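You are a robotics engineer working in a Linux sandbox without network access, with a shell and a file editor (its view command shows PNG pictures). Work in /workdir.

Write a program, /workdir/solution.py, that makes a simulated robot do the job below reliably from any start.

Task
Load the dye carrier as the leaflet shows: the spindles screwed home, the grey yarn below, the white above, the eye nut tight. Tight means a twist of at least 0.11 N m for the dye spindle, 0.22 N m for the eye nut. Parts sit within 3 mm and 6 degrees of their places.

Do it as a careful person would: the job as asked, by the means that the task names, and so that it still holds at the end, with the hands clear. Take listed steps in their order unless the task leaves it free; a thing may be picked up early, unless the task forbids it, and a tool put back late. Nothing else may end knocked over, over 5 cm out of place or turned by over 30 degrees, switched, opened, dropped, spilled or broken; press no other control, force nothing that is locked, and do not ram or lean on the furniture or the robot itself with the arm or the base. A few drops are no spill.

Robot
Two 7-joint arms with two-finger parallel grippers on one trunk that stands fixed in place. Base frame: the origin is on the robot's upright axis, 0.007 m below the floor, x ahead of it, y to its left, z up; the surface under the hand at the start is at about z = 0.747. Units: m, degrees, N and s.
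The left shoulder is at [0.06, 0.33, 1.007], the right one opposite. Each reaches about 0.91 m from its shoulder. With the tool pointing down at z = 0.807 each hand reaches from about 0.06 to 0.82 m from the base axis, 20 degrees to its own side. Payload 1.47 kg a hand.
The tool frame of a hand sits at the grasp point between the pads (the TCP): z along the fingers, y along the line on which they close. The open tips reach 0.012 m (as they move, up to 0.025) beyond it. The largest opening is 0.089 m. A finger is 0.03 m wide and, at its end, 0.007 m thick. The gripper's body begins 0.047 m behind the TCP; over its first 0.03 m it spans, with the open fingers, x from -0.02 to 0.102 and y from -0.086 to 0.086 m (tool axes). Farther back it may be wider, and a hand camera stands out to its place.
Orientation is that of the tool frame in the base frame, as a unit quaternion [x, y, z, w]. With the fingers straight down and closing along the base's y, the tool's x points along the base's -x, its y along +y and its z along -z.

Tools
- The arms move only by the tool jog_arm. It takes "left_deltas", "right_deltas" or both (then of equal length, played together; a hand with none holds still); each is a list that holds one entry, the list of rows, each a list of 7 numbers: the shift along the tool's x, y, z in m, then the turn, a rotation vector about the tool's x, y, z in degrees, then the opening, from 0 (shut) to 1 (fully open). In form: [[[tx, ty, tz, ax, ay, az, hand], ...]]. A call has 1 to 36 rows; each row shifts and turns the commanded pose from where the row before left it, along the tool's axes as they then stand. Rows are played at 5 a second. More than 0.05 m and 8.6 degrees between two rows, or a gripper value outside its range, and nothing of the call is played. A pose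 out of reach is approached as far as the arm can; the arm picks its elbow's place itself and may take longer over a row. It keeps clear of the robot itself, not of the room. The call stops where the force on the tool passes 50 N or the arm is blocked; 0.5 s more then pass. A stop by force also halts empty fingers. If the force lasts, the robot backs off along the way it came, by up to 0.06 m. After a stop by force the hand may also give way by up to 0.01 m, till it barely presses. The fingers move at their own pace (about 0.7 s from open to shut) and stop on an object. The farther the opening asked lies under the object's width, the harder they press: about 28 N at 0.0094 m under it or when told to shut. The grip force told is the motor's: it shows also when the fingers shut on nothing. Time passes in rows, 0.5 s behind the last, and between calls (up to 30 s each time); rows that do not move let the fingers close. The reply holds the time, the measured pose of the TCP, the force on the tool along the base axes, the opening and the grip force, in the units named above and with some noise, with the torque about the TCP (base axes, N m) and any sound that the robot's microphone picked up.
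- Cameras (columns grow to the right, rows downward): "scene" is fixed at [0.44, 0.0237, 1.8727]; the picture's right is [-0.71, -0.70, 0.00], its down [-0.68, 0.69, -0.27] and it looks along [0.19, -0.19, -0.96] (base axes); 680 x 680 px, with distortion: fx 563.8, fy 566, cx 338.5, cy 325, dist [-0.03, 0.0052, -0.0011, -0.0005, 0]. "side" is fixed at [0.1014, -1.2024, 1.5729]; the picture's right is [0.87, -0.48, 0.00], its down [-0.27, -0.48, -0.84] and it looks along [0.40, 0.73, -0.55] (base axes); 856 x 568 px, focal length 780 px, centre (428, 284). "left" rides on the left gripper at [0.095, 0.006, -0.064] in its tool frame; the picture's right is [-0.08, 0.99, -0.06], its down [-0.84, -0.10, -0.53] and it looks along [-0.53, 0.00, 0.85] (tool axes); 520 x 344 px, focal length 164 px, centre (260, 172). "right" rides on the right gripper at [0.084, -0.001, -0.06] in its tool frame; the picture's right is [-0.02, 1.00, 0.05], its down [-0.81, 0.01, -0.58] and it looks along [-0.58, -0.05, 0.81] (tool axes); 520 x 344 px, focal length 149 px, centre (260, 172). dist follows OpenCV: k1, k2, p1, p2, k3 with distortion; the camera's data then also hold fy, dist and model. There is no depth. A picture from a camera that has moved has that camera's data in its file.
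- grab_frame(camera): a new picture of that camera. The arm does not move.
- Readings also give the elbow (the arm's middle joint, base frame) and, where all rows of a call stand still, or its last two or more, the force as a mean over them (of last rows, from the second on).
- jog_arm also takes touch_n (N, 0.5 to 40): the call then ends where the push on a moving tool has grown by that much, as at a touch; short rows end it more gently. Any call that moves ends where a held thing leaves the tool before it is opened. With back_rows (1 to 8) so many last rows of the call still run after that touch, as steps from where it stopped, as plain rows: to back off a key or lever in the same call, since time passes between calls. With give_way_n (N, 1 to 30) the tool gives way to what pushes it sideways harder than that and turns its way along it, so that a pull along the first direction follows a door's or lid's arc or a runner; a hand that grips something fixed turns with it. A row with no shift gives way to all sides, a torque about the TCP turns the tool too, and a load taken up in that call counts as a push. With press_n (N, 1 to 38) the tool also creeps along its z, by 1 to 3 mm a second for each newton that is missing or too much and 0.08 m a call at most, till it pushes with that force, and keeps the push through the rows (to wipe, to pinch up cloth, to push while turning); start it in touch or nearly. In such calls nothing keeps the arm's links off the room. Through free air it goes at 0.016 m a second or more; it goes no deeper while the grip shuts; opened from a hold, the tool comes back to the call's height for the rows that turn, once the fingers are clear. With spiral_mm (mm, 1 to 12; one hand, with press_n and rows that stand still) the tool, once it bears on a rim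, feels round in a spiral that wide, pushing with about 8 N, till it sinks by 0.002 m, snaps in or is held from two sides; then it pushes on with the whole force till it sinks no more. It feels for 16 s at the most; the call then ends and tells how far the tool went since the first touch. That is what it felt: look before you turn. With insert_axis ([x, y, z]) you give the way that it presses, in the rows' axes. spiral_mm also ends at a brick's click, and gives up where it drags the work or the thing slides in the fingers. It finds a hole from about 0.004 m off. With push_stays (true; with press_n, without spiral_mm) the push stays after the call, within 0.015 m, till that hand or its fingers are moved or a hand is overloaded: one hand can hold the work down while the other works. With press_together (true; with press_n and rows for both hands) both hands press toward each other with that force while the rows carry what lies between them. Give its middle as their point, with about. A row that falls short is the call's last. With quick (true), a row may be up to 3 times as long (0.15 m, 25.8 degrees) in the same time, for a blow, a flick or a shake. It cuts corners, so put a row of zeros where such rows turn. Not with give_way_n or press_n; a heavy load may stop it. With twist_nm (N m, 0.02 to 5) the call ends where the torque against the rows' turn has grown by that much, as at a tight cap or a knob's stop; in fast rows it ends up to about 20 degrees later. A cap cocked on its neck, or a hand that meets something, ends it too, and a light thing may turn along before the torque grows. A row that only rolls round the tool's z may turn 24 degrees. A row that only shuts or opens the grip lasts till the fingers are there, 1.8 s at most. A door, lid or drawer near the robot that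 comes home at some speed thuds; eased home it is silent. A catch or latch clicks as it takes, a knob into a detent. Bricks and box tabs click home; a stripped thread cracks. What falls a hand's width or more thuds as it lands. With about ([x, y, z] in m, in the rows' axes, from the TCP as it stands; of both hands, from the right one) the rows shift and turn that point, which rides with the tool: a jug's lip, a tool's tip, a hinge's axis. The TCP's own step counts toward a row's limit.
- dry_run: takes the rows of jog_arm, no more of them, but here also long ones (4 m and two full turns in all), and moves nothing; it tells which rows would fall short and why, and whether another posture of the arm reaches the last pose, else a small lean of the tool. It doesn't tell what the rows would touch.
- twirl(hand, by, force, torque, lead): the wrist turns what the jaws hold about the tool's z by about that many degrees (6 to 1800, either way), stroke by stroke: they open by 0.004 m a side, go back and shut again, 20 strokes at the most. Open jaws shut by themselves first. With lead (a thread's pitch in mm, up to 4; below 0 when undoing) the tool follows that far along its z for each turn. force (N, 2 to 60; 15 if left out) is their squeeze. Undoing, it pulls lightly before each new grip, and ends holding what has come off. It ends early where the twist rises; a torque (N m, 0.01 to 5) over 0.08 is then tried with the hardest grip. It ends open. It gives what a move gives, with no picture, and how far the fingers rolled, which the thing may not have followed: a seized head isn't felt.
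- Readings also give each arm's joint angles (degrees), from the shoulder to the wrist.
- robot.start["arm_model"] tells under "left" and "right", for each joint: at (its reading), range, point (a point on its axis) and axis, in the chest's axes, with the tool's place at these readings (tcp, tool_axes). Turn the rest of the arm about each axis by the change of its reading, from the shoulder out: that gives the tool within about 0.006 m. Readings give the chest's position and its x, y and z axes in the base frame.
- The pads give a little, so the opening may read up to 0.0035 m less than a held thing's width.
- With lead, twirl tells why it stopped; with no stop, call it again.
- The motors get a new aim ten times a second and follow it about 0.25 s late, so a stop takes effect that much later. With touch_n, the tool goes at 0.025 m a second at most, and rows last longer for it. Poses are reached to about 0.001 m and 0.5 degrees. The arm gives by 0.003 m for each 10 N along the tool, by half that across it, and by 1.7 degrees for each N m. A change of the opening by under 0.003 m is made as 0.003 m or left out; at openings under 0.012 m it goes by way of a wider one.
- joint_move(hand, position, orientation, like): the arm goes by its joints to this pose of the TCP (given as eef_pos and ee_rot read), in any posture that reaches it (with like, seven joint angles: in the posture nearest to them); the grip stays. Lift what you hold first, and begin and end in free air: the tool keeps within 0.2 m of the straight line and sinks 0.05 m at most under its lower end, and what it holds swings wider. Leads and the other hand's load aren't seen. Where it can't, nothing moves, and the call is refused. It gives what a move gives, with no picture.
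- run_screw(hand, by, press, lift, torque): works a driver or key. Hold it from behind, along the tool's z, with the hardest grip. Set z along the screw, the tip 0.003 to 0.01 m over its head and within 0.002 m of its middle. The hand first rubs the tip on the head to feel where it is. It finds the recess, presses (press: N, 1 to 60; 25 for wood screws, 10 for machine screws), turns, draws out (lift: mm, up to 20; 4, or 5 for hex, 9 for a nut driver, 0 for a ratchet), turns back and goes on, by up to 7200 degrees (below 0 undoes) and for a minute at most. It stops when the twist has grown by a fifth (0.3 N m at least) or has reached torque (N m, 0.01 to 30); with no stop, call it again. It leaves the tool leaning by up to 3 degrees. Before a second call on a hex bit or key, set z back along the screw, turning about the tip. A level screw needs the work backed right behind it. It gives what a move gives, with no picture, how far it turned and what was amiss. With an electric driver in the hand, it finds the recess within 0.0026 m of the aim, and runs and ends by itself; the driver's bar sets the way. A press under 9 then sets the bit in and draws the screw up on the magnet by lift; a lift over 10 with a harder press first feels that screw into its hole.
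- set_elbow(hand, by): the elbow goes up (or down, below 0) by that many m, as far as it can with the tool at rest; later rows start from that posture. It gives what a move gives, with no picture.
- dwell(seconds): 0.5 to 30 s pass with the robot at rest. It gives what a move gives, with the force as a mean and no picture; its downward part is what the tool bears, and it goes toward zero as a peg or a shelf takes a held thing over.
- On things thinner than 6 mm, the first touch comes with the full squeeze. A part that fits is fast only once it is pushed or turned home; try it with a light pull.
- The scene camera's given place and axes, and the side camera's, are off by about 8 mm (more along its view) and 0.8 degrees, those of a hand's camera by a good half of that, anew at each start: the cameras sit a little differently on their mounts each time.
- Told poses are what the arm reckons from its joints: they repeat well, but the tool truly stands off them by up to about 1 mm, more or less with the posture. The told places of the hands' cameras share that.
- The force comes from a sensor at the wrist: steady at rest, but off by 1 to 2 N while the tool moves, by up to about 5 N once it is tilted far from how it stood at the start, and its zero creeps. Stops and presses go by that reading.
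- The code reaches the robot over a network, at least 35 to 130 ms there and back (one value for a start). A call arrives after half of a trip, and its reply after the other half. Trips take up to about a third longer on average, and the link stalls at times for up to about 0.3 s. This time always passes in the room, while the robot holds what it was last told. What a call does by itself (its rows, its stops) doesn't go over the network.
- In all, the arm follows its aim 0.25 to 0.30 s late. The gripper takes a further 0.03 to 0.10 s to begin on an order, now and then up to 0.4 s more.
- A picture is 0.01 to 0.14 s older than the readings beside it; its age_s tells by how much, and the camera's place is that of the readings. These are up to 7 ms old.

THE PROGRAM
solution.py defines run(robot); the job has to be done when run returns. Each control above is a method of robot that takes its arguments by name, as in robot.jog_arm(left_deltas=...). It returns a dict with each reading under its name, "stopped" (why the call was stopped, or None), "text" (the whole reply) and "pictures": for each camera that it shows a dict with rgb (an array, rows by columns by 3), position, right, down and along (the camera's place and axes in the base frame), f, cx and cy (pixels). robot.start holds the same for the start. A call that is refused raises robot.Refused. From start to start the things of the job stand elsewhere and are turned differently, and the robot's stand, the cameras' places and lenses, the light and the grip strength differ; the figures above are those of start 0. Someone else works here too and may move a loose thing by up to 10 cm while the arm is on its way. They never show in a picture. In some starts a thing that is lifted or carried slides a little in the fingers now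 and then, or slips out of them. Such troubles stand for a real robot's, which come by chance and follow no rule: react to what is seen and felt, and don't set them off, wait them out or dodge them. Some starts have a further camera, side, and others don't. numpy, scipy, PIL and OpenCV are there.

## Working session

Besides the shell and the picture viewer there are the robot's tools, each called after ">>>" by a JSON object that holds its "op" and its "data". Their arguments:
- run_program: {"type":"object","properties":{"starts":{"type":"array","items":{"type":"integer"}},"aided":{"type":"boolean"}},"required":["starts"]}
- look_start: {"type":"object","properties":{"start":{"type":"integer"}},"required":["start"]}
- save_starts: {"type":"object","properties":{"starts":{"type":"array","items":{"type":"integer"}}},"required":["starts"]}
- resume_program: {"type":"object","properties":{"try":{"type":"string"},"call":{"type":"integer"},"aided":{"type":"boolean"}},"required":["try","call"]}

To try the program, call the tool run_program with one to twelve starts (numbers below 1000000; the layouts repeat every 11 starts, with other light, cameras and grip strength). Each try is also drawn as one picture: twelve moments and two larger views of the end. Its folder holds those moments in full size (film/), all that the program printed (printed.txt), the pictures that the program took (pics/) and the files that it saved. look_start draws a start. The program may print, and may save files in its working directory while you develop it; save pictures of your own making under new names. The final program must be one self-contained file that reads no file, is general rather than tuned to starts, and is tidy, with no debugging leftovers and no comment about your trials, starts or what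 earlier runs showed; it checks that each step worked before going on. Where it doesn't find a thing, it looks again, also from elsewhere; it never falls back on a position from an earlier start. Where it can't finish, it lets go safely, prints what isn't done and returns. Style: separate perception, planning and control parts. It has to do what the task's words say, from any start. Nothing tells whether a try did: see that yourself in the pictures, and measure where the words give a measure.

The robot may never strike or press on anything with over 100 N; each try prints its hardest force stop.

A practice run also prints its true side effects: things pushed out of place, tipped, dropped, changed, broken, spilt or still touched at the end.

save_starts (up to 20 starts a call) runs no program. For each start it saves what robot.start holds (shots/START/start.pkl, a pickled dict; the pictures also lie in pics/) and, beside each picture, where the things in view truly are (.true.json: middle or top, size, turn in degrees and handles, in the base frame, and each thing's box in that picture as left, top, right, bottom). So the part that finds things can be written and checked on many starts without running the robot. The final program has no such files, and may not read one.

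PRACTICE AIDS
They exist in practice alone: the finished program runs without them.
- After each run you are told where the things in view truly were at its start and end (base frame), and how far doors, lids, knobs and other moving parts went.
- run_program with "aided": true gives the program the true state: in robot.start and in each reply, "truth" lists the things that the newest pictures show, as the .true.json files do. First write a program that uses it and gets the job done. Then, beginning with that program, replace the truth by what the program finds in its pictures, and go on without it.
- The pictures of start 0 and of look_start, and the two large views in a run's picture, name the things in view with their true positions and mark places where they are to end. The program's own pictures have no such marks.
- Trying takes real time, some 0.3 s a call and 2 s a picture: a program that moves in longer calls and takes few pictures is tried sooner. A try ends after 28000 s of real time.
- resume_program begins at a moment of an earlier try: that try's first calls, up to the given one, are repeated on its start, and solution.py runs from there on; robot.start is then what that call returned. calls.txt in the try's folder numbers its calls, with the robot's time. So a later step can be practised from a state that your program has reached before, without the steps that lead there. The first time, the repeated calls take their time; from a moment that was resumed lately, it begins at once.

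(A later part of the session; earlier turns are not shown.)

```bash
cd /workdir && cat src/60_plan.py
```

```text
# ======================================================================================================================
# Planning: grasps, places and ways
# ======================================================================================================================

HOVER = 0.075
FLOOR_GAP = 0.0007
PITCHES = (0, 10, -10, 20, -20, 30, -30, 38, -38, 46, -46, 54, -54)
ROLLS = (0, 12, -12, 22, -22, 30, -30, 36, -36)
WORK_REACH = 0.6


@dataclass
class Grasp:
    """A pose of the tool, the width of what it takes there, and the opening with which it comes."""
    pose: Pose
    width: float
    opening: float
    cost: float

    @property
    def hover(self):
        return self.pose.shifted(HOVER * unit(Z - 2 * self.pose.z))


@dataclass
class Plan:
    """An option that was chosen, the arm for it, and the posture in which that arm begins."""
    option: object
    arm: Arm
    posture: np.ndarray
    cost: float


def cheapest(options, assess):
    """The cheapest plan.  Options are (cost, option); assess(option) gives its plans, with what they cost on top."""
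    best = None
    for cost, option in sorted(options, key=lambda entry: entry[0]):
        if best is not None and cost >= best.cost:
            break
        for plan in assess(option):
            plan.cost += cost
            if best is None or plan.cost < best.cost:
                best = plan
    return best


def pinch(low, depth, closing, down, pitch):
    """The tool's pose when its pads reach down to `low` and bear on the `depth` above it.

    The tool leans from `down` by `pitch` about the line of closing; then it is a corner of the pads that is lowest.
    """
    z = rotation(pitch * closing) @ down
    x, angle = np.cross(closing, z), np.radians(abs(pitch))
    if pitch == 0:
        return Pose(low, axes(z, x))
    aside = min((PAD_HALF - depth * np.sin(angle)) / np.cos(angle), 0.35 * depth * (1 / np.tan(angle) - 1))
    return Pose(low + np.sign(pitch) * (PAD_HALF * x - aside * np.cross(closing, down)), axes(z, x))


def grasps_at(tips, width, cost):
    """Grasps with the middle of the finger tips at this pose: with room to spare, and a narrow one."""
    pose = tips.shifted(-finger_tip(width) * tips.z)
    return [Grasp(pose, width, width + 0.018, cost), Grasp(pose, width, width + 0.008, cost + 0.8)]


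def ring_grasps(thing, pitches):
    foot = thing.middle - thing.height / 2 * Z
    for yaw, pitch in product(range(0, 360, 10), pitches):
        depth = min(thing.height - FLOOR_GAP, 0.018 + abs(pitch) * 0.0003)
        bearing_depth = depth / 3 if thing.kind is CONE else depth
        tips = pinch(foot + (thing.height - depth) * Z, bearing_depth, heading(yaw), -Z, pitch)
        yield from grasps_at(tips, 2 * thing.radius, abs(pitch) / 10)


def lying_grasps(thing, station, radius, depth, square, cost=0.0):
    """Grasps across a round thing that lies on its side, at a station along its axis.

    The square one has the camera toward the thing's foot, which leaves its top free for the other hand.
    """
    axis, centre = thing.pose.z, thing.point(station * Z)
    for roll, pitch, side in [(0, 0, 1)] if square else product(ROLLS, PITCHES, (1, -1)):
        down = rotation(roll * axis) @ axes(axis, -Z)[:, 0]
        reach = depth + abs(pitch) * 0.0001 - abs(roll) * 0.0001
        tips = pinch(centre + reach * down, reach, side * np.cross(axis, down), down, pitch)
        yield from grasps_at(tips, 2 * radius * thing.scale, cost + abs(pitch) / 8 + abs(roll) / 12 + 0.3 * (side < 0))


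def star_grasps(thing, pitches):
    for yaw, side, pitch in product(SEAT_BEARINGS, (1, -1), pitches):
        arm = thing.pose.R @ heading(yaw)
        foot = thing.middle + 0.032 * thing.scale * arm - thing.height / 2 * Z
        for under in (-FLOOR_GAP, 0.01) if pitch else (-FLOOR_GAP,):
            tips = pinch(foot - under * Z, thing.height + under, side * np.cross(Z, arm), -Z, pitch)
            cost = abs(pitch) / (10 if under > 0 else 4) + 2 * (side < 0)
            for grasp in grasps_at(tips, 2 * STAR_ARM * thing.scale, cost):
                yield replace(grasp, opening=grasp.opening + 0.008)


def grasps(thing, square):
    """The ways to take a thing.  Only `square` ones hold it well enough to be mounted."""
    pitches = (0,) if square else PITCHES
    if thing.kind is SPINDLE:
        return [grasp for station in (0.055, 0.045, 0.065, 0.075, 0.085)
                for grasp in lying_grasps(thing, station, ROD_RADIUS, 0.007, square, 60 * abs(station - 0.055))]
    if thing.kind is STAR:
        return list(star_grasps(thing, pitches))
    if thing.kind is NUT:
        return list(lying_grasps(thing, 0.002, NUT_RADIUS, 0.008, square))
    return list(ring_grasps(thing, pitches))


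def crowding(clearance):
    """The cost of coming this close to something."""
    return 2.5 * ramp(clearance, 0.009, 0.001)


class Planner:
    """Chooses grasps, places and ways through the scene as it is known."""

    def __init__(self, scene):
        self.scene = scene

    def reach(self, arm, poses, cloud, posture=None):
        """The postures in which an arm passes through these poses with its limbs clear, or None."""
        if not all(map(arm.may_reach, poses)):
            return None
        posture = arm.posture(poses[0]) if posture is None else posture
        postures = None if posture is None else arm.follow(posture, poses)
        if postures is None or min(posture[3] for posture in postures) < 28:
            return None
        clear = min(arm.limb_clearance(posture, cloud, self.scene.table) for posture in postures[::-3])
        return postures if clear > 0.01 else None

    def grasp(self, thing, arms, square, near=None):
        """The best way for one of the arms to take a thing; if the arm is `near` it in a posture, one from there."""
        cloud = self.scene.cloud(but=[thing])
        cloud = cloud[norm(cloud - thing.middle) < 0.45]
        own, options = thing.skin, grasps(thing, square)
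        here = None if near is None else arms[0].pose(near)

        def assess(grasp):
            way = [grasp.hover, grasp.pose, grasp.pose.shifted(0.015 * Z)]
            if min(lowest(gripper_boxes(width), grasp.pose) for width in (grasp.width, grasp.opening)) < self.scene.table:
                return
            if box_distances(gripper_boxes(grasp.width), grasp.pose.local(own)).min() < -0.0015:
                return
            for arm in arms:
                if lowest(arm.camera_boxes, grasp.pose) < self.scene.table + 0.008 or not arm.may_reach(grasp.pose):
                    continue
                clear = min(arm.hand_clearance(grasp.pose, grasp.width, cloud),
                            *(arm.hand_clearance(grasp.pose.toward(grasp.hover, share), grasp.opening, cloud)
                              for share in (0, 0.2, 0.5, 1)))
                postures = self.reach(arm, way, cloud) if clear > 0.001 else None
                if postures is not None:
                    strain = abs(postures[0][6]) / 400 + norm(level(grasp.pose.p - arm.shoulder)) / 2
                    yield Plan(grasp, arm, postures[0], crowding(clear) + strain * (near is None))

        return cheapest([(grasp.cost + (here.gap(grasp.pose)[1] / 60 if here else 0), grasp) for grasp in options], assess)

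    def placing(self, arm, load, width, targets, lift, near, cloud):
        """The best of the target poses (cost, pose) for a held thing, to be reached from `lift` above."""
        def assess(target):
            pose = target @ load.pose.inverse()
            above = pose.shifted(lift * Z)
            if not arm.may_reach(above) or lowest(arm.boxes(width + 0.006), pose) < self.scene.table - 0.001:
                return
            clear = min(arm.hand_clearance(pose.toward(above, share), width + 0.012, cloud) for share in (0, 0.5, 1))
            postures = self.reach(arm, [above, pose], cloud) if clear > 0.002 else None
            if postures is not None:
                strain = np.abs(postures[0] - near).max() / 300 + ramp(abs(postures[0][6]), 130, 170)
                yield Plan(target, arm, postures[0], crowding(clear / 2) + strain)

        return cheapest(targets, assess)

    def wound_back(self, arm, load, targets):
        """The targets, at a cost that is the lower the more room the wrist has to turn a thread in from there."""
        postures = [(arm.posture(target @ load.pose.inverse()), target) for _, target in targets]
        return [(-arm.roll_room(posture)[1] / 15, target) for posture, target in postures if posture is not None]

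    def free_places(self, radius, arms, keep_clear=()):
        """Places (cost, point) on the table with room for a thing of this radius, which all these arms reach well."""
        scene = self.scene
        places = np.array(list(product(spaced(0.3, 0.74, 0.02), spaced(-0.56, 0.56, 0.02), [scene.table])))
        room = cKDTree(scene.cloud()[:, :2]).query(places[:, :2])[0]
        for a, b in [(scene.base.pose.p,) * 2, *keep_clear]:
            room = np.minimum(room, segment_distances(places, a, b) - scene.base.radius - 0.02)
        inside = np.array([scene.edge_distance(place) for place in places])
        reach = np.array([norm(level(places - arm.shoulder)) for arm in arms])
        good = (room > radius + 0.012) & (inside > radius + 0.05) & (reach.max(0) < 0.67) & (reach.min(0) > 0.33)
        cost = 3 * ramp(room - radius, 0.06, 0.012) + ramp(inside - radius, 0.15, 0.05)
        return list(zip(cost[good], places[good]))

    def setting_down(self, arm, posture, load, width, users, keep_clear, share):
        """Where to lay a held thing for the arms `users`, tipped by this share of the way to how it would lie."""
        held = load.at(arm.pose(posture) @ load.pose)
        rest = rotation(share * rotation_vector(swing(held.pose.z, resting_axis(held))))
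        held = held.at(held.pose.turned(rest)).resting_on(self.scene.table)
        radius = norm(level(held.skin - held.middle)).max()
        places = self.free_places(radius, [arm] if arm in users else [arm, users[0]], keep_clear)
        places = sorted(((cost + 2 * norm(level(place - held.middle)), place) for cost, place in places),
                        key=lambda entry: entry[0])
        targets = []
        for (cost, place), turn in product(places[:120], (0, 25, -25, 50, -50, 90, -90)):
            follow = bearing(place - arm.shoulder) - bearing(held.middle - arm.shoulder)
            pose = held.pose.turned(rotation((follow + turn) * Z), held.middle)
            targets.append((cost + abs(turn) / 100, pose.shifted(level(place - held.middle))))
        return self.placing(arm, load, width, targets, HOVER, posture, self.scene.cloud())

    def base_way(self, arms):
        """The corners of a way on which to slide the base to where the arms can work on it, and the parts on that way."""
        scene, start = self.scene, self.scene.base.pose.p
        others = [*scene.loose, *scene.fixtures.values()]
        feet = [level(cv2.convexHull(thing.skin[:, :2].astype(np.float32))[:, 0] @ np.eye(2, 3)) for thing in others]
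        feet = [np.vstack([segment(a, b)[0][::3] for a, b in zip(foot, np.roll(foot, 1, 0))]) for foot in feet]
        owner, points = np.repeat(np.arange(len(feet)), list(map(len, feet))), np.vstack(feet) + scene.table * Z
        allowed = np.minimum(scene.base.radius + 0.012, norm(points - start) - 0.001)

        def way_cost(way):
            met = np.any([segment_distances(points, a, b) < allowed for a, b in zip(way, way[1:])], axis=0)
            blockers = [others[k] for k in np.unique(owner[met])]
            idle = sum(norm(level(way[-1] - arm.shoulder)) > WORK_REACH for arm in arms)
            cost = (0, 4, 100)[idle] + 4 * norm(np.diff(way, axis=0)).sum() + 0.3 * len(way)
            return cost + sum(1 if thing in scene.loose else 50 for thing in blockers), way, blockers

        goals = [np.array([x, y, scene.table]) for x, y in product(spaced(0.44, 0.62, 0.02), spaced(-0.2, 0.2, 0.02))]
        goals = [goal for goal in goals if scene.edge_distance(goal) > scene.base.radius + 0.04]
        corners = [start + 0.09 * heading(yaw) for yaw in range(120, 241, 30)]
        ways = [[start, start]] + [[start, goal] for goal in goals] + [[start, *rest] for rest in product(corners, goals)]
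        return min(map(way_cost, ways), key=lambda entry: entry[0])[1:]

    def sliding(self, arms, goal):
        """A low grip on the post with which an arm can slide the base to the goal, pushing with a pad's face."""
        base, width = self.scene.base, 2 * POST_RADIUS * self.scene.scale
        shift, cloud, own = level(goal - base.pose.p), self.scene.cloud(but=[base]), base.skin
        options = []
        for height, lean, askew, side, camera in product((0.07, 0.09, 0.11), (50, 62), (0, 20, -20, 40, -40), (90, -90), (1, -1)):
            z = np.sin(np.radians(lean)) * heading(bearing(shift) + side + askew) - np.cos(np.radians(lean)) * Z
            pose = Pose(base.pose.p + height * Z - 0.004 * z, axes(z, camera * Z))
            options.append((20 * height + abs(askew) / 30, Grasp(pose, width, width + 0.035, 0)))

        def assess(grasp):
            for arm in arms:
                clear = min(arm.hand_clearance(grasp.pose, grasp.opening, own),
                            arm.hand_clearance(grasp.hover, grasp.opening, np.vstack([own, cloud])),
                            *(arm.hand_clearance(grasp.pose.shifted(share * shift), grasp.opening, cloud)
                              for share in spaced(0, 1, 0.2)))
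                way = [grasp.hover, grasp.pose, grasp.pose.shifted(shift), grasp.hover.shifted(shift)]
                postures = self.reach(arm, way, cloud) if clear > 0.008 else None
                if postures is not None:
                    yield Plan(grasp, arm, postures[0], crowding(clear / 2) + np.ptp(postures, axis=0).max() / 100)

        return cheapest(options, assess)

    def passing(self, giver, posture, load, width, taker, holds, opening):
        """Where one arm can hold a thing upright for the other to take it in one of the `holds` (in the thing's frame)."""
        cloud, options = self.scene.cloud(), []
        side = level((load.pose.inverse()).z)
        height = self.scene.base.point(POST_TOP * Z)[2] + 0.16
        for x, y, aside, hold in product((0.42, 0.48), (0.04, 0.12), (90, 70), holds):
            R = rotation((-giver.outward * aside - bearing(side)) * Z)
            grip = (Pose(R=R) @ load.pose.inverse()).p
            options.append((0, (Pose((x, y * taker.outward, height - grip[2]), R), hold)))

        def assess(option):
            thing, hold = option
            give, take = thing @ load.pose.inverse(), thing @ hold
            bulk = give.apply(giver.skin(width + 0.012))
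            clear = min(giver.hand_clearance(give, width, cloud), norm(cloud - thing.p).min())
            if clear < 0.04 or taker.hand_clearance(take, opening, bulk[norm(bulk - give.p) > 0.04]) < 0.004:
                return
            giving = self.reach(giver, [give, give.shifted(-0.06 * give.z)], cloud)
            taking = self.reach(taker, [take.shifted(0.05 * Z), take], cloud)
            if giving is not None and taking is not None and giving[0][3] < 155:
                strain = np.abs(giving[0] - posture).max() / 400 + ramp(taking[0][3], 70, 30)
                yield Plan((giving[0], hold), taker, taking[0], strain + 2 * max(take.x @ give.z, 0))

        return cheapest(options, assess)

    def tightening(self, arms, spindle, arc):
        """A slanting grip on a standing spindle's collar, from which an arm can turn it clockwise through this arc."""
        cloud = self.scene.cloud()
        collar, width = spindle.point((STUD_LENGTH + COLLAR_TOP) / 2 * Z), 2 * COLLAR_RADIUS * spindle.scale
        cloud = cloud[(norm(cloud - collar) > 0.03) & (norm(cloud - collar) < 0.45)]
        options = []
        for yaw, pitch in product(range(0, 360, 10), (46, -46, 56, -56)):
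            tips = pinch(collar - 0.004 * Z, 0.01, heading(yaw), -Z, pitch)
            options.append((abs(pitch) / 50, grasps_at(tips, width, 0)[0]))

        def assess(grasp):
            sweep = [grasp.pose.turned(rotation(-angle * Z), collar) for angle in spaced(0, arc, 10)]
            way = [grasp.hover, *sweep, replace(grasp, pose=sweep[-1]).hover]
            for arm in filter(lambda arm: arm.may_reach(grasp.hover), arms):
                clear = min(arm.hand_clearance(pose, grasp.opening, cloud) for pose in way)
                postures = self.reach(arm, way, cloud) if clear > 0.002 else None
                if postures is not None:
                    yield Plan(grasp, arm, postures[0], crowding(clear) + np.ptp(postures, axis=0).max() / 60)

        return cheapest(options, assess)

    def viewing(self, arm, point, lean, yaw, distance):
        """A posture in which the open hand points at a point from this far, its camera toward the bearing `yaw`."""
        cloud = self.scene.cloud()
        R = rotation(lean * np.cross(unit(level(point - arm.shoulder)), Z)) @ axes(-Z, heading(yaw))
        pose = Pose(point - R @ (0.03, 0, distance), R)
        postures = self.reach(arm, [pose], cloud) if arm.hand_clearance(pose, FULL_WIDTH, cloud) > 0.025 else None
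        return None if postures is None else postures[0]

    def raised(self, arm, posture, height):
        """A posture like this one with the tool at least this high, drawn toward the shoulder where need be."""
        pose = arm.pose(posture)
        inward = unit(level(arm.shoulder - pose.p))
        for pull in spaced(0, 0.2, 0.04):
            postures = arm.follow(posture, [pose.at_height(max(height, pose.p[2])).shifted(pull * inward)])
            if postures is not None and postures[-1][3] > 35:
                return postures[-1]
        return posture

    def route(self, arm, start, goal, width, load, other_hand):
        """The postures through which an arm can swing from one posture to another, clear of everything, or None."""
        table = self.scene.table
        cloud = np.vstack([self.scene.cloud(), other_hand])
        tree = cKDTree(cloud)

        def clearance(posture):
            pose = arm.pose(posture)
            clear = min(arm.hand_clearance(pose, width, cloud), arm.limb_clearance(posture, cloud, table),
                        lowest(arm.boxes(width), pose) - table)
            if load is None:
                return clear
            skin = pose.apply(load.skin[::5])
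            return min(clear, tree.query(skin, distance_upper_bound=FAR)[0].min(), skin[:, 2].min() - table)

        def is_clear(a, b):
            first, last = clearance(a) if a is start else FAR, clearance(b) if b is goal else FAR
            span = max(np.abs(b - a).max(), 1)
            return all(clearance(a + (b - a) * done / span)
                       >= min(0.03, 0.7 * first + 0.001 * done, 0.7 * last + 0.001 * (span - done))
                       for done in spaced(0, span, 3)[1:-1 if b is goal else None])

        def ways():
            yield [goal]
            for height in table + np.array([0.18, 0.28, 0.4]):
                up, over = self.raised(arm, start, height), self.raised(arm, goal, height)
                yield from ([up, goal], [over, goal], [up, over, goal])
            for out, back in np.random.default_rng(0).normal(0, 12, (60, 2, 7)):
                yield [*np.clip([start + out, goal + back], arm.low, arm.high), goal]

        return next((way for way in ways() if all(map(is_clear, [start, *way], way))), None)


def resting_axis(thing):
    """The direction of a thing's z in the way of lying that is nearest to its attitude."""
    z = thing.pose.z
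    tilt = np.radians(min([tilt for tilt, _ in thing.kind.rests], key=lambda tilt: abs(tilt - angle_between(z, Z))))
    return np.cos(tilt) * Z + np.sin(tilt) * unit(level(z))
```

```bash
cd /workdir && cat src/80_job.py
```

```text
# ======================================================================================================================
# Control: both hands at the table
# ======================================================================================================================

PARKED = np.array([-85.0, -20, 0, 122, 0, 78, 0])
MOUNT_SLACK = (0.004, 0.004, 0.01, 0.5, 0.5, 0.5)
CALIBRATION_VIEWS = ((0, -140, 0.15), (0, -50, 0.2), (30, 0, 0.17), (0, 50, 0.14), (0, 140, 0.19))


class Workshop:
    """Both hands at the table: looking, fetching and laying down."""

    def __init__(self, robot):
        self.link = Link(robot)
        self.hands = [Hand(side, self.link) for side in ("left", "right")]
        self.arms = [hand.arm for hand in self.hands]
        self.scene = Scene()
        self.planner = Planner(self.scene)

    def hand_of(self, arm):
        return self.hands[self.arms.index(arm)]

    def other(self, hand):
        return self.hands[1 - self.hands.index(hand)]

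    @property
    def workers(self):
        """The arms that reach all of the base."""
        return [arm for arm in self.arms if norm(level(self.scene.base.pose.p - arm.shoulder)) < WORK_REACH + 0.02]

    def travel(self, hand, posture, alone=True):
        """Swings a hand to a posture.  Unless the two work together, the other one gets out of the way first."""
        if alone:
            self.park(self.other(hand))
        route = self.planner.route(hand.arm, hand.posture, posture, hand.width, hand.load, self.other(hand).bulk)
        if route is None:
            raise Mishap(f"the {hand.side} arm has no clear way")
        for waypoint in route:
            hand.swing(waypoint)

    def is_parked(self, hand):
        return hand.pose.gap(hand.arm.pose(PARKED))[0] < 0.03

    def park(self, hand):
        if not self.is_parked(hand):
            self.travel(hand, PARKED, alone=False)

    def survey(self):
        for hand in sorted(self.hands, key=lambda hand: -abs(hand.pose.p[1])):
            self.park(hand)
        view = View(self.link.picture("scene"))
        view.table_tone = view.tone_at(TABLE_MIDDLE)
        self.scene.read_overhead(view)
        if self.scene.base is None:
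            raise Mishap("the base isn't to be seen")

    def touch_table(self):
        """Finds the table's height with the finger tips."""
        places = [(cost + norm(place - (0.5, 0, place[2])), place, hand) for hand in self.hands
                  for cost, place in self.planner.free_places(0.045, [hand.arm])]
        if not places:
            raise Mishap("there is no bare place at which to touch the table")
        _, place, hand = min(places, key=lambda entry: entry[0])
        above = Pose(place + 0.11 * Z, axes(-Z, place - hand.arm.shoulder))
        self.travel(hand, hand.arm.posture(above))
        hand.open(0.02)
        hand.move(above.shifted(-0.045 * Z))
        if not hand.feel(above.shifted(-0.125 * Z)):
            raise Mishap("the table wasn't felt")
        touched = hand.aim
        hand.move(touched.shifted(0.003 * Z))
        hand.feel(touched.shifted(-0.004 * Z), speed=CREEP)
        self.scene.set_table(hand.pose.p[2] - finger_tip(hand.width))
        hand.move(above)

    def look_at_base(self):
        """Finds the base with the nearer hand's camera."""
        base = self.scene.base
        hand = min(self.hands, key=lambda hand: norm(base.pose.p - hand.arm.shoulder))
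        outward = bearing(base.pose.p - hand.arm.shoulder)
        for lean, turn in product((15, 30), (0, 60, -60)):
            posture = self.planner.viewing(hand.arm, base.middle, lean, outward + turn, 0.18)
            if posture is not None:
                hand.open(FULL_WIDTH)
                self.travel(hand, posture)
                if self.scene.read_close(hand.look(), base, 0.05):
                    return
        raise Mishap("the base isn't where it was")

    def slide_base(self, goal):
        base = self.scene.base
        plan = self.planner.sliding(self.arms, goal)
        if plan is None:
            raise Mishap("there is no room to take hold of the base")
        hand, grasp, shift = self.hand_of(plan.arm), plan.option, level(goal - base.pose.p)
        hand.open(grasp.opening)
        self.travel(hand, plan.posture)
        if hand.feel(grasp.pose, 5):
            raise Mishap("the hand met something on its way to the post")
        self.scene.forget_survey(base)
        hand.grip(grasp.width)
        hand.move(grasp.pose.shifted(shift), speed=0.04, tolerance=0.012)
        base.pose = base.pose.shifted(level(hand.pose.p - grasp.pose.p))
        hand.open(grasp.opening)
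        hand.move(grasp.hover.shifted(shift), speed=0.08)

    def calibrate(self, hand):
        """Looks at the base from all sides, which tells both how the camera sits and where the base stands."""
        scene, views = self.scene, []
        outward = bearing(scene.base.pose.p - hand.arm.shoulder)
        hand.open(FULL_WIDTH)
        for lean, turn, distance in CALIBRATION_VIEWS:
            posture = self.planner.viewing(hand.arm, scene.base.middle, lean, outward + turn, distance)
            if posture is not None:
                self.travel(hand, posture)
                views.append(hand.look())
        found = scene.locate(views[0], scene.base, 0.03, 0.05) if len(views) > 2 else None
        if found is not None:
            slack = Slack((0.01, 0.01, 0), (0, 0, 5), 0.002 if scene.base_measured else 0.02, MOUNT_SLACK)
            found = fit(views, found, slack, (9, 7, 5, 3, 2, 1.5, 1.5))
        if found is None or found.score < 0.6:
            raise Mishap(f"the base doesn't show clearly to the {hand.side} camera")
        scene.base.pose, scene.base.scale, scene.base_measured = found.pose, found.scale, True
        hand.mount, hand.calibrated = views[0].mount, True

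    def prepare(self):
        """Brings the base within easy reach and measures it."""
        self.touch_table()
        for _ in range(8):
            self.look_at_base()
            way, blockers = self.planner.base_way(self.arms)
            if norm(way[-1] - way[0]) < 0.02 or len(self.workers) == 2:
                break
            for thing in blockers:
                self.shift(thing, self.arms, list(zip(way, way[1:])))
            self.slide_base(way[1])
        if not self.workers:
            raise Mishap("the base is out of reach")
        for arm in self.workers:
            self.calibrate(self.hand_of(arm))

    def pick(self, thing, plan, square):
        """Looks at a thing from above, takes it and lifts it; gives the hand."""
        hand = self.hand_of(plan.arm)
        for _ in range(4):
            hand.open(FULL_WIDTH)
            self.travel(hand, plan.posture)
            if not self.scene.read_close(hand.look(), thing, 0.003 if hand.calibrated else 0.015):
                raise Mishap(f"the {thing.kind.name} isn't where it was")
            plan = self.planner.grasp(thing, [hand.arm], square, hand.posture)
            if plan is None:
                return None
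            distance, angle = hand.pose.gap(plan.option.hover)
            if distance < 0.03 and angle < 25 and np.abs(plan.posture - hand.posture).max() < 40:
                break
        else:
            raise Mishap(f"no steady view of the {thing.kind.name}")
        grasp = plan.option
        hand.opening = grasp.opening
        self.descend(hand, grasp)
        hand.grip(grasp.width)
        hand.hold(thing)
        self.scene.take(thing)
        hand.move(hand.aim.shifted(0.015 * Z), grasp.hover, speed=0.08)
        return hand

    def descend(self, hand, grasp):
        """Brings the open fingers down round a thing.  If they belong just over the floor, they feel for it first."""
        hand.move(grasp.hover, grasp.pose.toward(grasp.hover, 0.6))
        near = grasp.pose.shifted(0.003 * Z)
        grounded = lowest(gripper_boxes(grasp.width), grasp.pose) < self.scene.table + 2 * FLOOR_GAP
        if hand.feel(near if grounded else grasp.pose, 4) and hand.pose.gap(grasp.pose)[0] > 0.002:
            raise Mishap(f"the {hand.side} fingers came down on something")
        if grounded:
            swing_down = (finger_tip(grasp.width) - finger_tip(hand.width)) * -grasp.pose.z[2]
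            if hand.feel(grasp.pose.shifted(-(swing_down + 0.004) * Z), 3, CREEP):
                hand.move(grasp.pose.at_height(hand.pose.p[2] + swing_down + FLOOR_GAP))
            else:
                raise Mishap("the table wasn't felt")

    def lay_down(self, hand, users, keep_clear=()):
        """Lays what a hand holds on a free place of the table."""
        plans = (self.planner.setting_down(hand.arm, hand.posture, hand.load, hand.width, users, keep_clear, share)
                 for share in (1, 0.6, 0))
        plan = next(filter(None, plans), None)
        if plan is None:
            raise Mishap(f"there is no place for the {hand.load.kind.name}")
        pose = plan.option @ hand.load.pose.inverse()
        self.travel(hand, plan.posture)
        hand.move(pose.shifted(0.04 * Z))
        if not hand.feel(pose.shifted(0.003 * Z)):
            hand.feel(pose.shifted(-0.006 * Z), speed=CREEP)
        thing = hand.load.at(plan.option)
        self.scene.loose.append(thing)
        hand.open(hand.width + 0.012)
        hand.move(hand.aim.shifted(HOVER * unit(Z - 2 * pose.z)), speed=0.1)
        return thing

    def shift(self, thing, users, keep_clear=()):
        """Moves a thing to a free place where one of the arms `users` can take it squarely."""
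        plan = self.planner.grasp(thing, self.arms, False)
        hand = plan and self.pick(thing, plan, False)
        if hand is None:
            raise Mishap(f"there is no way to take the {thing.kind.name}")
        return self.lay_down(hand, users, keep_clear)

    def fetch(self, kind, users):
        """Takes a part of this kind squarely with one of the arms `users`; gives the hand."""
        for _ in range(4):
            parts = [thing for thing in self.scene.loose if thing.kind is kind]
            if not parts:
                raise Mishap(f"no {kind.name} is to be seen")
            plans = [(self.planner.grasp(thing, users, True), thing) for thing in parts]
            plans = [(plan.cost + self.is_parked(self.hand_of(plan.arm)), plan, thing) for plan, thing in plans if plan]
            if plans:
                _, plan, thing = min(plans, key=lambda entry: entry[0])
                hand = self.pick(thing, plan, True)
                if hand is not None:
                    return hand
            else:
                self.shift(min(parts, key=lambda thing: min(norm(thing.middle - arm.shoulder) for arm in self.arms)), users)
        raise Mishap(f"there is no way to take a {kind.name}")

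    def pass_over(self, giver, tips_at, width, yaws):
        """The other hand takes the held thing from above, with its tips at this height on it; gives that hand."""
        taker, opening = self.other(giver), width + 0.02
        holds = [Pose((tips_at + finger_tip(width)) * Z, axes(-Z, heading(yaw))) for yaw in yaws]
        plan = self.planner.passing(giver.arm, giver.posture, giver.load, giver.width, taker.arm, holds, opening)
        if plan is None:
            raise Mishap(f"there is no room to pass the {giver.load.kind.name} on")
        posture, hold = plan.option
        self.travel(giver, posture)
        self.check_grip(giver, giver.look(), 0)
        taker.open(opening)
        self.travel(taker, plan.posture, alone=False)
        thing = giver.held
        pose = thing.pose @ hold
        taker.move(pose.shifted(-0.045 * pose.z))
        if taker.feel(pose, 3):
            raise Mishap("the hands met")
        taker.grip(width)
        giver.open(giver.width + 0.02)
        taker.hold(thing)
        giver.move(giver.aim.shifted(-0.06 * giver.aim.z))
        self.park(giver)
        return taker

    def check_grip(self, hand, view, doubt=0.004):
        """Notices from a picture if the load has slid in the fingers by more than the picture may be off."""
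        held = hand.held
        seen = read_load(view, held, hand.pose)
        if norm(seen.skin - held.skin).max() > doubt:
            hand.load = seen.at(hand.pose.inverse() @ seen.pose)

    def let_go(self, hand):
        """Frees a hand, wherever it is, and draws it back."""
        if self.is_parked(hand) and hand.load is None:
            return
        hand.aim = hand.pose
        if hand.load is None:
            hand.open(max(hand.opening, hand.width + 0.012))
            hand.play(hand.line([hand.aim.shifted(0.06 * unit(0.5 * Z - hand.aim.z))], 0.08))
        else:
            rise = self.scene.table + self.scene.base.height + 0.03 - hand.held.skin[:, 2].min()
            hand.play(hand.line([hand.aim.shifted(np.clip(rise, 0, 0.1) * Z)], 0.08))
            self.lay_down(hand, self.arms)

    def recover(self):
        for hand in sorted(self.hands, key=lambda hand: hand.load is not None):
            self.let_go(hand)
        self.survey()
```

```bash
cd /workdir && cat src/90_load.py; cat dev/spy.py dev/dbg.py dev/sub.py; ls dev
```

```text
# ======================================================================================================================
# Control: loading the carrier
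# ======================================================================================================================

STACK = (GREY, SPACER, WHITE, CONE)
SPINDLE_TWIST, NUT_TWIST = 0.2, 0.34
ATTEMPTS = 5


def search_offsets(step):
    """Level offsets at which to try a fit: none, then two widening rounds."""
    return [np.zeros(3), *(step * heading(np.arange(0, 360, 60))), *(2 * step * heading(np.arange(15, 360, 36)))]


class Job(Workshop):
    """The steps of the leaflet.  Each of them can be begun anew after a mishap."""

    def steps(self):
        """What each step achieves, its method and its arguments."""
        steps = [("the base within reach", self.prepare)]
        for number, seat in enumerate(SEATS, 1):
            steps += [(f"spindle {number} started", self.start_spindle, seat + SPINDLE_FOOT * Z),
                      (f"spindle {number} screwed home", self.run_spindle_down),
                      (f"spindle {number} tight", self.tighten_spindle)]
        height = SPINDLE_FOOT + COLLAR_TOP
        for kind in STACK:
            steps += [(f"{kind.name} {number} on", self.stack, kind, seat + height * Z) for number, seat in enumerate(SEATS, 1)]
            height += kind.shape.height
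        for kind in (STAR, WASHER):
            steps.append((f"{kind.name} on", self.stack, kind, height * Z))
            height += kind.shape.height
        return steps + [("eye nut started", self.start_nut, height * Z), ("eye nut tight", self.tighten_nut)]

    def part_at(self, kind, place, yaw=0.0):
        """A part at a place of the kit's drawing, in the base's frame."""
        return Thing(kind, Pose(self.scene.scale * place, rotation(yaw * Z)), self.scene.scale)

    def bring_over(self, hand, place, lowest_foot, entry):
        """Holds the load over its place and looks at both; gives the tool's pose with the load's foot at `entry`."""
        scene, kind = self.scene, hand.load.kind
        yaws = SEAT_BEARINGS if kind is STAR else range(0, 360, 10)
        targets = [(0, (scene.base.pose @ self.part_at(kind, place, yaw).pose).at_height(lowest_foot)) for yaw in yaws]
        if kind in (SPINDLE, NUT):
            targets = self.planner.wound_back(hand.arm, hand.load, targets)
        cloud = scene.cloud()
        cloud = cloud[(cloud[:, 2] > lowest_foot + 0.002) & (norm(level(cloud - scene.base.point(place))) > 0.012)]
        plan = self.planner.placing(hand.arm, hand.load, hand.width, targets, entry - lowest_foot + 0.035, hand.posture, cloud)
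        if plan is None:
            raise Mishap(f"the {hand.side} hand can't bring the {kind.name} to its place")
        target = scene.base.pose.inverse() @ plan.option
        self.travel(hand, plan.posture)
        view = hand.look()
        self.check_grip(hand, view)
        if not scene.read_base(view, hand.held):
            raise Mishap("the base isn't where it was")
        return (scene.base.pose @ target).at_height(entry) @ hand.load.pose.inverse()

    def start_thread(self, hand, entry):
        """Sets a screw or nut on its thread and turns it till it holds against a light pull."""
        for offset in search_offsets(0.0012)[:7]:
            hand.move(entry.shifted(offset + 0.012 * Z))
            hand.settle(entry.shifted(offset + 0.003 * Z))
            if not hand.feel(hand.aim.shifted(-0.012 * Z), 3, CREEP):
                raise Mishap(f"the {hand.load.kind.name} didn't meet its thread")
            began, axis = hand.posture, hand.held.pose.p
            hand.turn(min(hand.arm.roll_room(began)[1] - 3, 300), axis, press_n=5, twist_nm=0.15)
            turned = hand.aim
            if hand.is_held_fast():
                return
            hand.move(turned.shifted(0.012 * Z))
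            hand.roll(hand.arm.roll_sign * (began[6] - hand.posture[6]))
        raise Mishap(f"the thread of the {hand.load.kind.name} didn't catch")

    def start_spindle(self, place):
        scene = self.scene
        giver = self.fetch(SPINDLE, [self.other(self.hand_of(arm)).arm for arm in self.workers])
        across = bearing(giver.load.pose.inverse().y)
        hand = self.pass_over(giver, SPINDLE_LENGTH * scene.scale - 0.04, 2 * ROD_RADIUS * scene.scale, (across, across + 180))
        entry = scene.base.point(BOSS_TOP * Z)[2]
        self.start_thread(hand, self.bring_over(hand, place, entry, entry))
        hand.load = None
        scene.mounted.append(self.part_at(SPINDLE, place))

    def reach_top(self, top, tips, width, opening):
        """Has a hand stand over the point `top` with its open tips at the height `tips`; gives the hand."""
        for hand in self.hands:
            if norm(level(hand.pose.p - top)) < 0.006:
                hand.open(opening)
                hand.move(Pose(level(top) + hand.pose.p[2] * Z, axes(-Z, hand.aim.x)))
                return hand
        hand = self.hand_of(min(self.workers, key=lambda arm: norm(top - arm.shoulder)))
        local = self.scene.base.pose.local(top)
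        pose = Pose(level(top) + (tips + finger_tip(width)) * Z, axes(-Z, top - hand.arm.shoulder))
        hand.open(opening)
        self.travel(hand, hand.arm.posture(pose.at_height(top[2] + 0.07)))
        if not self.scene.read_base(hand.look()):
            raise Mishap("the base isn't where it was")
        pose = pose.shifted(level(self.scene.base.pose.apply(local) - top))
        hand.settle(pose.at_height(top[2] + 0.04))
        if hand.feel(hand.aim.at_height(pose.p[2]), 4):
            raise Mishap(f"the {hand.side} fingers came down on something")
        return hand

    def run_spindle_down(self):
        spindle = self.scene.on_base[-1]
        top, width = spindle.point(SPINDLE_LENGTH * Z), 2 * ROD_RADIUS * spindle.scale
        hand = self.reach_top(top, top[2] - 0.032, width, width + 0.012)
        left = 360 * STUD_LENGTH * spindle.scale / THREAD_PITCH
        while left > 0:
            hand.roll(hand.arm.roll_room(hand.posture)[0] + 3)
            began = hand.posture
            hand.grip(width)
            stopped = hand.roll(hand.arm.roll_room(began)[1] - 3, THREAD_PITCH, twist_nm=0.07)
            turned = abs(hand.posture[6] - began[6])
            left -= turned
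            hand.open(width + 0.012)
            if stopped and turned < 40:
                break
        hand.move(hand.aim.shifted(0.07 * Z))

    def tighten_spindle(self):
        """The thin rod slips in the pads before it is tight, so the last twist is given at the collar."""
        scene, arc = self.scene, 30
        plan = self.planner.tightening(self.workers, scene.on_base[-1], arc)
        if plan is None:
            raise Mishap("there is no room to take the spindle by its collar")
        hand, grasp, planned = self.hand_of(plan.arm), plan.option, scene.base.pose
        hand.open(grasp.opening)
        self.travel(hand, plan.posture)
        view = hand.look()
        if not scene.read_base(view):
            raise Mishap("the base isn't where it was")
        grasp, spindle = replace(grasp, pose=scene.base.pose @ planned.inverse() @ grasp.pose), scene.on_base[-1]
        hand.move(grasp.hover)
        if hand.feel(grasp.pose, 5):
            raise Mishap("the hand met something on its way to the collar")
        for _ in range(6):
            tight = hand.wrench(spindle.pose.p, grasp.width, SPINDLE_TWIST, arc, 2)
            hand.open(grasp.opening)
            if tight:
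                break
            hand.move(grasp.pose)
        else:
            raise Mishap("the spindle doesn't come tight")
        hand.move(replace(grasp, pose=hand.aim).hover, speed=0.08)
        if len(scene.mounted) == SPINDLE.count:
            scene.base.kind = CARRIER

    def stack(self, kind, place):
        """Puts a part over its spindle or over the post."""
        scene = self.scene
        hand = self.fetch(kind, self.workers)
        seat = scene.base.point(place)[2]
        top = scene.base.point((SPINDLE_FOOT + SPINDLE_LENGTH if kind in STACK else POST_TOP) * Z)[2]
        deepest = max(seat, top - (hand.pose.p - hand.held.pose.p)[2] - PALM + 0.006)
        entry = self.bring_over(hand, place, deepest, top)
        for offset in search_offsets(0.0015 if kind in STACK else 0.001):
            hand.move(entry.shifted(offset + 0.008 * Z))
            hand.settle(entry.shifted(offset + 0.003 * Z))
            if not hand.feel(hand.aim.shifted(-0.01 * Z), 7 if kind.shape is PACKAGE else 3.5, CREEP):
                break
            hand.move(hand.aim.at_height(entry.p[2] + 0.005))
        else:
            raise Mishap(f"the {kind.name} doesn't go on")
        end = entry.p[2] - (top - deepest)
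        if not hand.feel(Pose(hand.pose.p, hand.aim.R).at_height(end + 0.002), 5) and deepest == seat:
            hand.feel(hand.aim.at_height(end - 0.003), 3, CREEP)
        hand.open(hand.width + 0.012)
        hand.move(hand.aim.at_height(entry.p[2] + 0.04))
        part = self.part_at(kind, place)
        placed = part.at(scene.base.pose @ part.pose)
        rise = height_on_peg(hand.look(), placed, scene.covers(placed))
        if rise is None or rise > 0.012:
            raise Mishap(f"the {kind.name} isn't down in its place")
        scene.mounted.append(part)

    def start_nut(self, place):
        scene = self.scene
        giver = self.fetch(NUT, [self.other(self.hand_of(arm)).arm for arm in self.workers])
        hand = self.pass_over(giver, NUT_BODY * scene.scale + 0.005, 2 * EYE_WIRE * scene.scale, (0, 180))
        entry = scene.base.point(POST_TOP * Z)[2]
        self.start_thread(hand, self.bring_over(hand, place, entry, entry))
        hand.load = None
        scene.mounted.append(self.part_at(NUT, place))

    def tighten_nut(self):
        nut = self.scene.on_base[-1]
        width, opening = 2 * EYE_WIRE * nut.scale, 2 * (EYE_RADIUS + EYE_WIRE) * nut.scale + 0.01
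        tips = self.scene.base.point((POST_TOP + NUT_BODY) * Z)[2]
        hand = self.reach_top(nut.pose.p + (nut.height + 0.015) * Z, tips, width, opening)
        for _ in range(26):
            back = hand.arm.roll_room(hand.posture)[0]
            if back < -180:
                hand.roll(-180)
            hand.grip(width)
            stopped = hand.roll(min(180, hand.arm.roll_room(hand.posture)[1]), THREAD_PITCH, 12, twist_nm=0.1)
            hand.open(opening)
            tight = stopped and hand.wrench(nut.pose.p, width, NUT_TWIST, 30, 1)
            hand.open(opening)
            if tight:
                break
        else:
            raise Mishap("the eye nut doesn't come tight")
        hand.move(hand.aim.shifted(0.07 * Z))

    def persist(self, method, *arguments):
        """Does a step, with a fresh look at everything after each mishap; tells whether it was done."""
        for attempt in range(ATTEMPTS):
            try:
                if attempt or self.scene.base is None:
                    self.recover()
                method(*arguments)
                return True
            except Mishap as mishap:
                print(f"Trouble: {mishap}.")
        return False

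    def run(self):
        steps = self.steps()
        while steps and self.persist(*steps[0][1:]):
            steps.pop(0)
        for hand in self.hands:
            self.persist(self.park, hand)
        print("Not done: " + ", ".join(step[0] for step in steps) + "." if steps else "The carrier is loaded.")


def run(robot):
    Job(robot).run()
import pickle as _pk, time as _tm, traceback as _tb, sys as _sys
_LOG=[]; _OUT=open('trace.txt','w')
def say(*a): print(*a,file=_OUT,flush=True)
def _r(v,n=4): return np.round(np.asarray(v,float),n).tolist()
def desc(t): return f"{t.kind.name[:14]} m={_r(t.middle)} yaw={bearing(t.pose.x):.1f} z={_r(t.pose.z,3)} s={t.scale:.4f} sc={t.score:.2f}"
_call=Link.call
def _spy(self,control,**a):
    st=[f.name for f in _tb.extract_stack()[:-1] if f.name not in('play','call','run','<module>','picture')][-3:]
    try: r=_call(self,control,**a)
    except Exception as e: say('REFUSED',e,_r(a['like'],0) if 'like' in a else '',_r(a['position'],3) if 'position' in a else ''); raise
    Link.n=getattr(Link,'n',0)+1
    if control=='grab_frame':
        W=_W[0]; h=[x for x in W.hands if x.side==a['camera']]
        pk=lambda t:(t.kind.name,t.kind is CARRIER,t.pose.p,t.pose.R,t.scale)
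        _LOG.append(dict(n=Link.n,tag='/'.join(st),cam=a['camera'],pic=r['pictures'][a['camera']],truth=r.get('truth'),state={k:v for k,v in self.readings.items() if k not in('pictures','text','truth')},
            mount=(h[0].mount.p,h[0].mount.R) if h else None,tone=h[0].table_tone if h else None,load=pk(h[0].load) if h and h[0].load else None,table=W.scene.table,things=[pk(t) for t in W.scene.things()]))
        say(Link.n,'PIC',len(_LOG)-1,a['camera'],'/'.join(st))
    else:
        h=a.get('hand') or ('left' if 'left_deltas' in a else 'right')
        ex=[l.replace('the force on the tool changed by as much as was asked; the commanded pose','TOUCH|').split('|')[0][:100] for l in r['text'].split('\n') if not l.startswith(('chest','left_','right_','time')) and 'joints allow' not in l]
        dq=np.abs(np.array(a['like'])-r[h+'_joint angles']).max() if 'like' in a else 0
        say(Link.n,r['time'],h[0],'/'.join(st),*r[h+'_eef_pos'],'F',*r[h+'_wrist_force'],'T',*r[h+'_wrist_torque'],'w',r[h+'_width'],'q7',r[h+'_joint angles'][6],f'dq={dq:.0f}' if dq>5 else '',*ex)
    return r
Link.call=_spy
_W=[]; _init=Workshop.__init__
def _ini(self,robot):
    _W[:]=[self]
    if 'left' not in robot.start.get('pictures',{}) or 'right' not in robot.start['pictures']:
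        if 'left_eef_pos' not in robot.start: robot.start.update(robot.dwell(seconds=.5)); Link.n=getattr(Link,'n',0)+1
        robot.start['pictures']={c:robot.grab_frame(camera=c)['pictures'][c] for c in('left','right')}; Link.n=getattr(Link,'n',0)+2
    _init(self,robot)
_CONST={k:v for k,v in list(globals().items()) if isinstance(v,Kind) or isinstance(v,type) and v.__module__==Pose.__module__}
class _P(_pk.Pickler):
    def persistent_id(s,o):
        if isinstance(o,Link): return 'link'
        if isinstance(o,(Kind,type)): return next((k for k,v in _CONST.items() if v is o),None)
def checkpoint(W,tag='',sfx=''):
    import os; os.makedirs('ck',exist_ok=True); n=getattr(Link,'n',0)
    W._readings={k:v for k,v in W.link.readings.items() if k not in('pictures','text')}
    with open(f'ck/{n}{sfx}.pkl','wb') as f: _P(f).dump(W.__dict__)
    say('CHECKPOINT',n,tag)
def restore(cls,robot,name,n):
    Link.n=n; W=cls(robot)
    class U(_pk.Unpickler):
        def persistent_load(s,k): return W.link if k=='link' else _CONST[k]
    W.__dict__.update(U(open(f'/workdir/runs/{name}/ck/{n}.pkl','rb')).load()); return W
Workshop.__init__=_ini
_rc=Scene.read_close
def _rc2(self,view,target,*a):
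    m=target.middle; ok=_rc(self,view,target,*a); tr=_LOG[-1]['truth'] or []
    e=min([target.middle-t['centre'] for t in tr],key=norm,default=np.zeros(3))
    say('   SEE',ok,desc(target),'moved',_r((target.middle-m)*1000,1),'err',_r(e*1000,1)); return ok
Scene.read_close=_rc2
_ro=Scene.read_overhead
def _ro2(self,view):
    _ro(self,view); say('   SURVEY',*[f"{t.kind.name.split()[-1 if t.kind.shape is not PACKAGE else 0]}({t.middle[0]:.2f},{t.middle[1]:.2f},{t.score:.2f})" for t in [self.base,*self.loose,*self.fixtures.values()] if t])
Scene.read_overhead=_ro2
def dump():
    for e in _LOG:
        if 'rgb' in e['pic']: e['pic']=dict(e['pic']); e['png']=cv2.imencode('.png',e['pic'].pop('rgb'))[1].tobytes()
    _pk.dump(_LOG,open('log.pkl','wb'))
def guarded(f):
    def run(robot):
        try: f(robot)
        except Exception: say(_tb.format_exc()); print(_tb.format_exc()[-90:])
        finally: dump()
    return run

_rb=Scene.read_base
def _rb2(self,view,*a):
    p=self.base.pose; ok=_rb(self,view,*a); say('   BASE',ok,desc(self.base),'moved',_r((self.base.pose.p-p.p)*1000,1)); return ok
Scene.read_base=_rb2
_rl=read_load
def read_load(view,held,tool):
    s=_rl(view,held,tool); say('   LOAD',held.kind.name,'d',_r((s.middle-held.middle)@tool.R*1000,1),'rot',_r(rotation_vector(s.pose.R@held.pose.R.T)@tool.R,1),f'sc={s.score:.2f}','TRUE',_r(min([t['centre']-held.middle for t in _LOG[-1]['truth'] or []],key=norm,default=np.zeros(3))@tool.R*1000,1)); return s
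_hp=height_on_peg
def height_on_peg(view,thing,covers):
    r=_hp(view,thing,covers); tr=_LOG[-1]['truth'] or []
    say('   PEG',thing.kind.name,r,'err',_r(min([thing.middle-t['centre'] for t in tr if thing.kind.name.split()[-1] in t['name']],key=norm,default=np.zeros(3))*1000,1)); return r
_ps=Job.persist
def _ps2(self,method,*a):
    self.done=getattr(self,'done',0); checkpoint(self,f'step {self.done} {method.__name__} '+' '.join(x.name for x in a if isinstance(x,Kind)))
    if self.done>=globals().get('STOP_AT',99): raise SystemError('dev stop')
    ok=_ps(self,method,*a); self.done+=1; return ok
Job.persist=_ps2
def _mi(self,*a):
    Exception.__init__(self,*a); 
    if isinstance(self,Refusal): return
    say('MISHAP',*a); Mishap.n=getattr(Mishap,'n',0)+1; checkpoint(_W[0],'mishap','m')
    if Mishap.n>=globals().get('MAX_MISHAPS',99): raise SystemError(f'dev stop: {a}')
Mishap.__init__=_mi
@guarded
def run(robot):
    if 'RESUME' in globals():
        J=restore(Job,robot,*RESUME); st=Job.steps; k=J.done; Job.steps=lambda s:st(s)[k:]
    else: J=Job(robot)
    J.run()
import sys; sys.path.insert(0,'/workdir/dev')
from lib import *
import pickle, json, time, glob
from view import mosaic
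np.set_printoptions(precision=4,suppress=True,linewidth=170)
def rgb_of(view): return np.clip(np.exp(view.tone)-8,0,255).astype(np.uint8)
def draw(view,things,k=3,crop=None,size=130,rgb=None,covers=None,gamma=1):
    im=rgb_of(view) if rgb is None else rgb
    if gamma!=1: im=(255*(im/255.)**gamma).astype(np.uint8)
    im=cv2.resize(im,None,fx=k,fy=k,interpolation=cv2.INTER_CUBIC)
    cols=[(255,0,0),(0,255,0),(0,255,255),(255,0,255),(255,255,0)]
    for i,t in enumerate(things):
        for p in view.outline(t,covers)[1]:
            x,y=np.rint((p+.5)*k-.5).astype(int); im[y:y+2,x:x+2]=cols[i%5]
    if crop is not None:
        c=(view.project(crop)+.5)*k
        im=cv2.getRectSubPix(im,(int(size*k),int(size*k)),(float(round(c[0]))+.5,float(round(c[1]))+.5))
    return im
def desc(t): return f"{t.kind.name[:14]} p={t.pose.p} yaw={bearing(t.pose.x):.1f} z={np.round(t.pose.z,3)} s={t.scale:.4f} sc={t.score:.2f}"
KINDS={k.name:k for k in (BASE,SPINDLE,GREY,SPACER,WHITE,CONE,STAR,WASHER,NUT,RACK,BLOCK,LEAFLET)}
def unpk(t): return Thing(CARRIER if t[1] else KINDS[t[0]],Pose(t[2],t[3]),t[4])
def load(n,s='*'):
    L=pickle.load(open(glob.glob(f'/workdir/runs/{n:03d}_start{s}/log.pkl')[0],'rb'))
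    for e in L: e['pic']['rgb']=cv2.imdecode(np.frombuffer(e['png'],np.uint8),1)
    return L
def tool(e,h=None):
    h=h or e['cam']; return Pose(e['state'][h+'_eef_pos'],Rotation.from_quat(e['state'][h+'_ee_rot']).as_matrix())
def mkview(e,mount=None):
    if e['cam'] in('scene','side'):
        v=View(e['pic']); v.table_tone=v.tone_at(TABLE_MIDDLE); return v
    hulls=np.array([Box(a,b).hulls[0] for a,b in gripper_boxes(e['state'][e['cam']+'_width'])])
    v=View(e['pic'],mount or Pose(*e['mount']),placed_hulls(hulls,tool(e),grown=.001),e['tone'])
    if e['tone'] is None: v.table_tone=v.tone_at(TABLE_MIDDLE)
    return v
import lib as _lib
class FakeLink:
    def __init__(s): s.readings={}
def ck(n,s,call):
    d=glob.glob(f'/workdir/runs/{n:03d}_start{s}')[0]; L=FakeLink()
    class U(pickle.Unpickler):
        def persistent_load(s,k): return L if k=='link' else getattr(_lib,k)
    W=Job.__new__(Job); W.__dict__.update(U(open(f'{d}/ck/{call}.pkl','rb')).load()); L.readings=getattr(W,'_readings',{}); return W
def sub(f,*pairs):
    s=open('/workdir/'+f).read()
    for a,b in pairs:
        assert a in s,(f,a); s=s.replace(a,b)
    open('/workdir/'+f,'w').write(s)
all_survey.sh
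dbg.py
dims.py
e1.py
e2.py
e3.py
e4.py
e5.py
e6.py
e7.py
feat.py
kin0.py
lib.py
loads.py
spy.py
sub.py
t_survey.py
view.py
x1.py
x2.py
```

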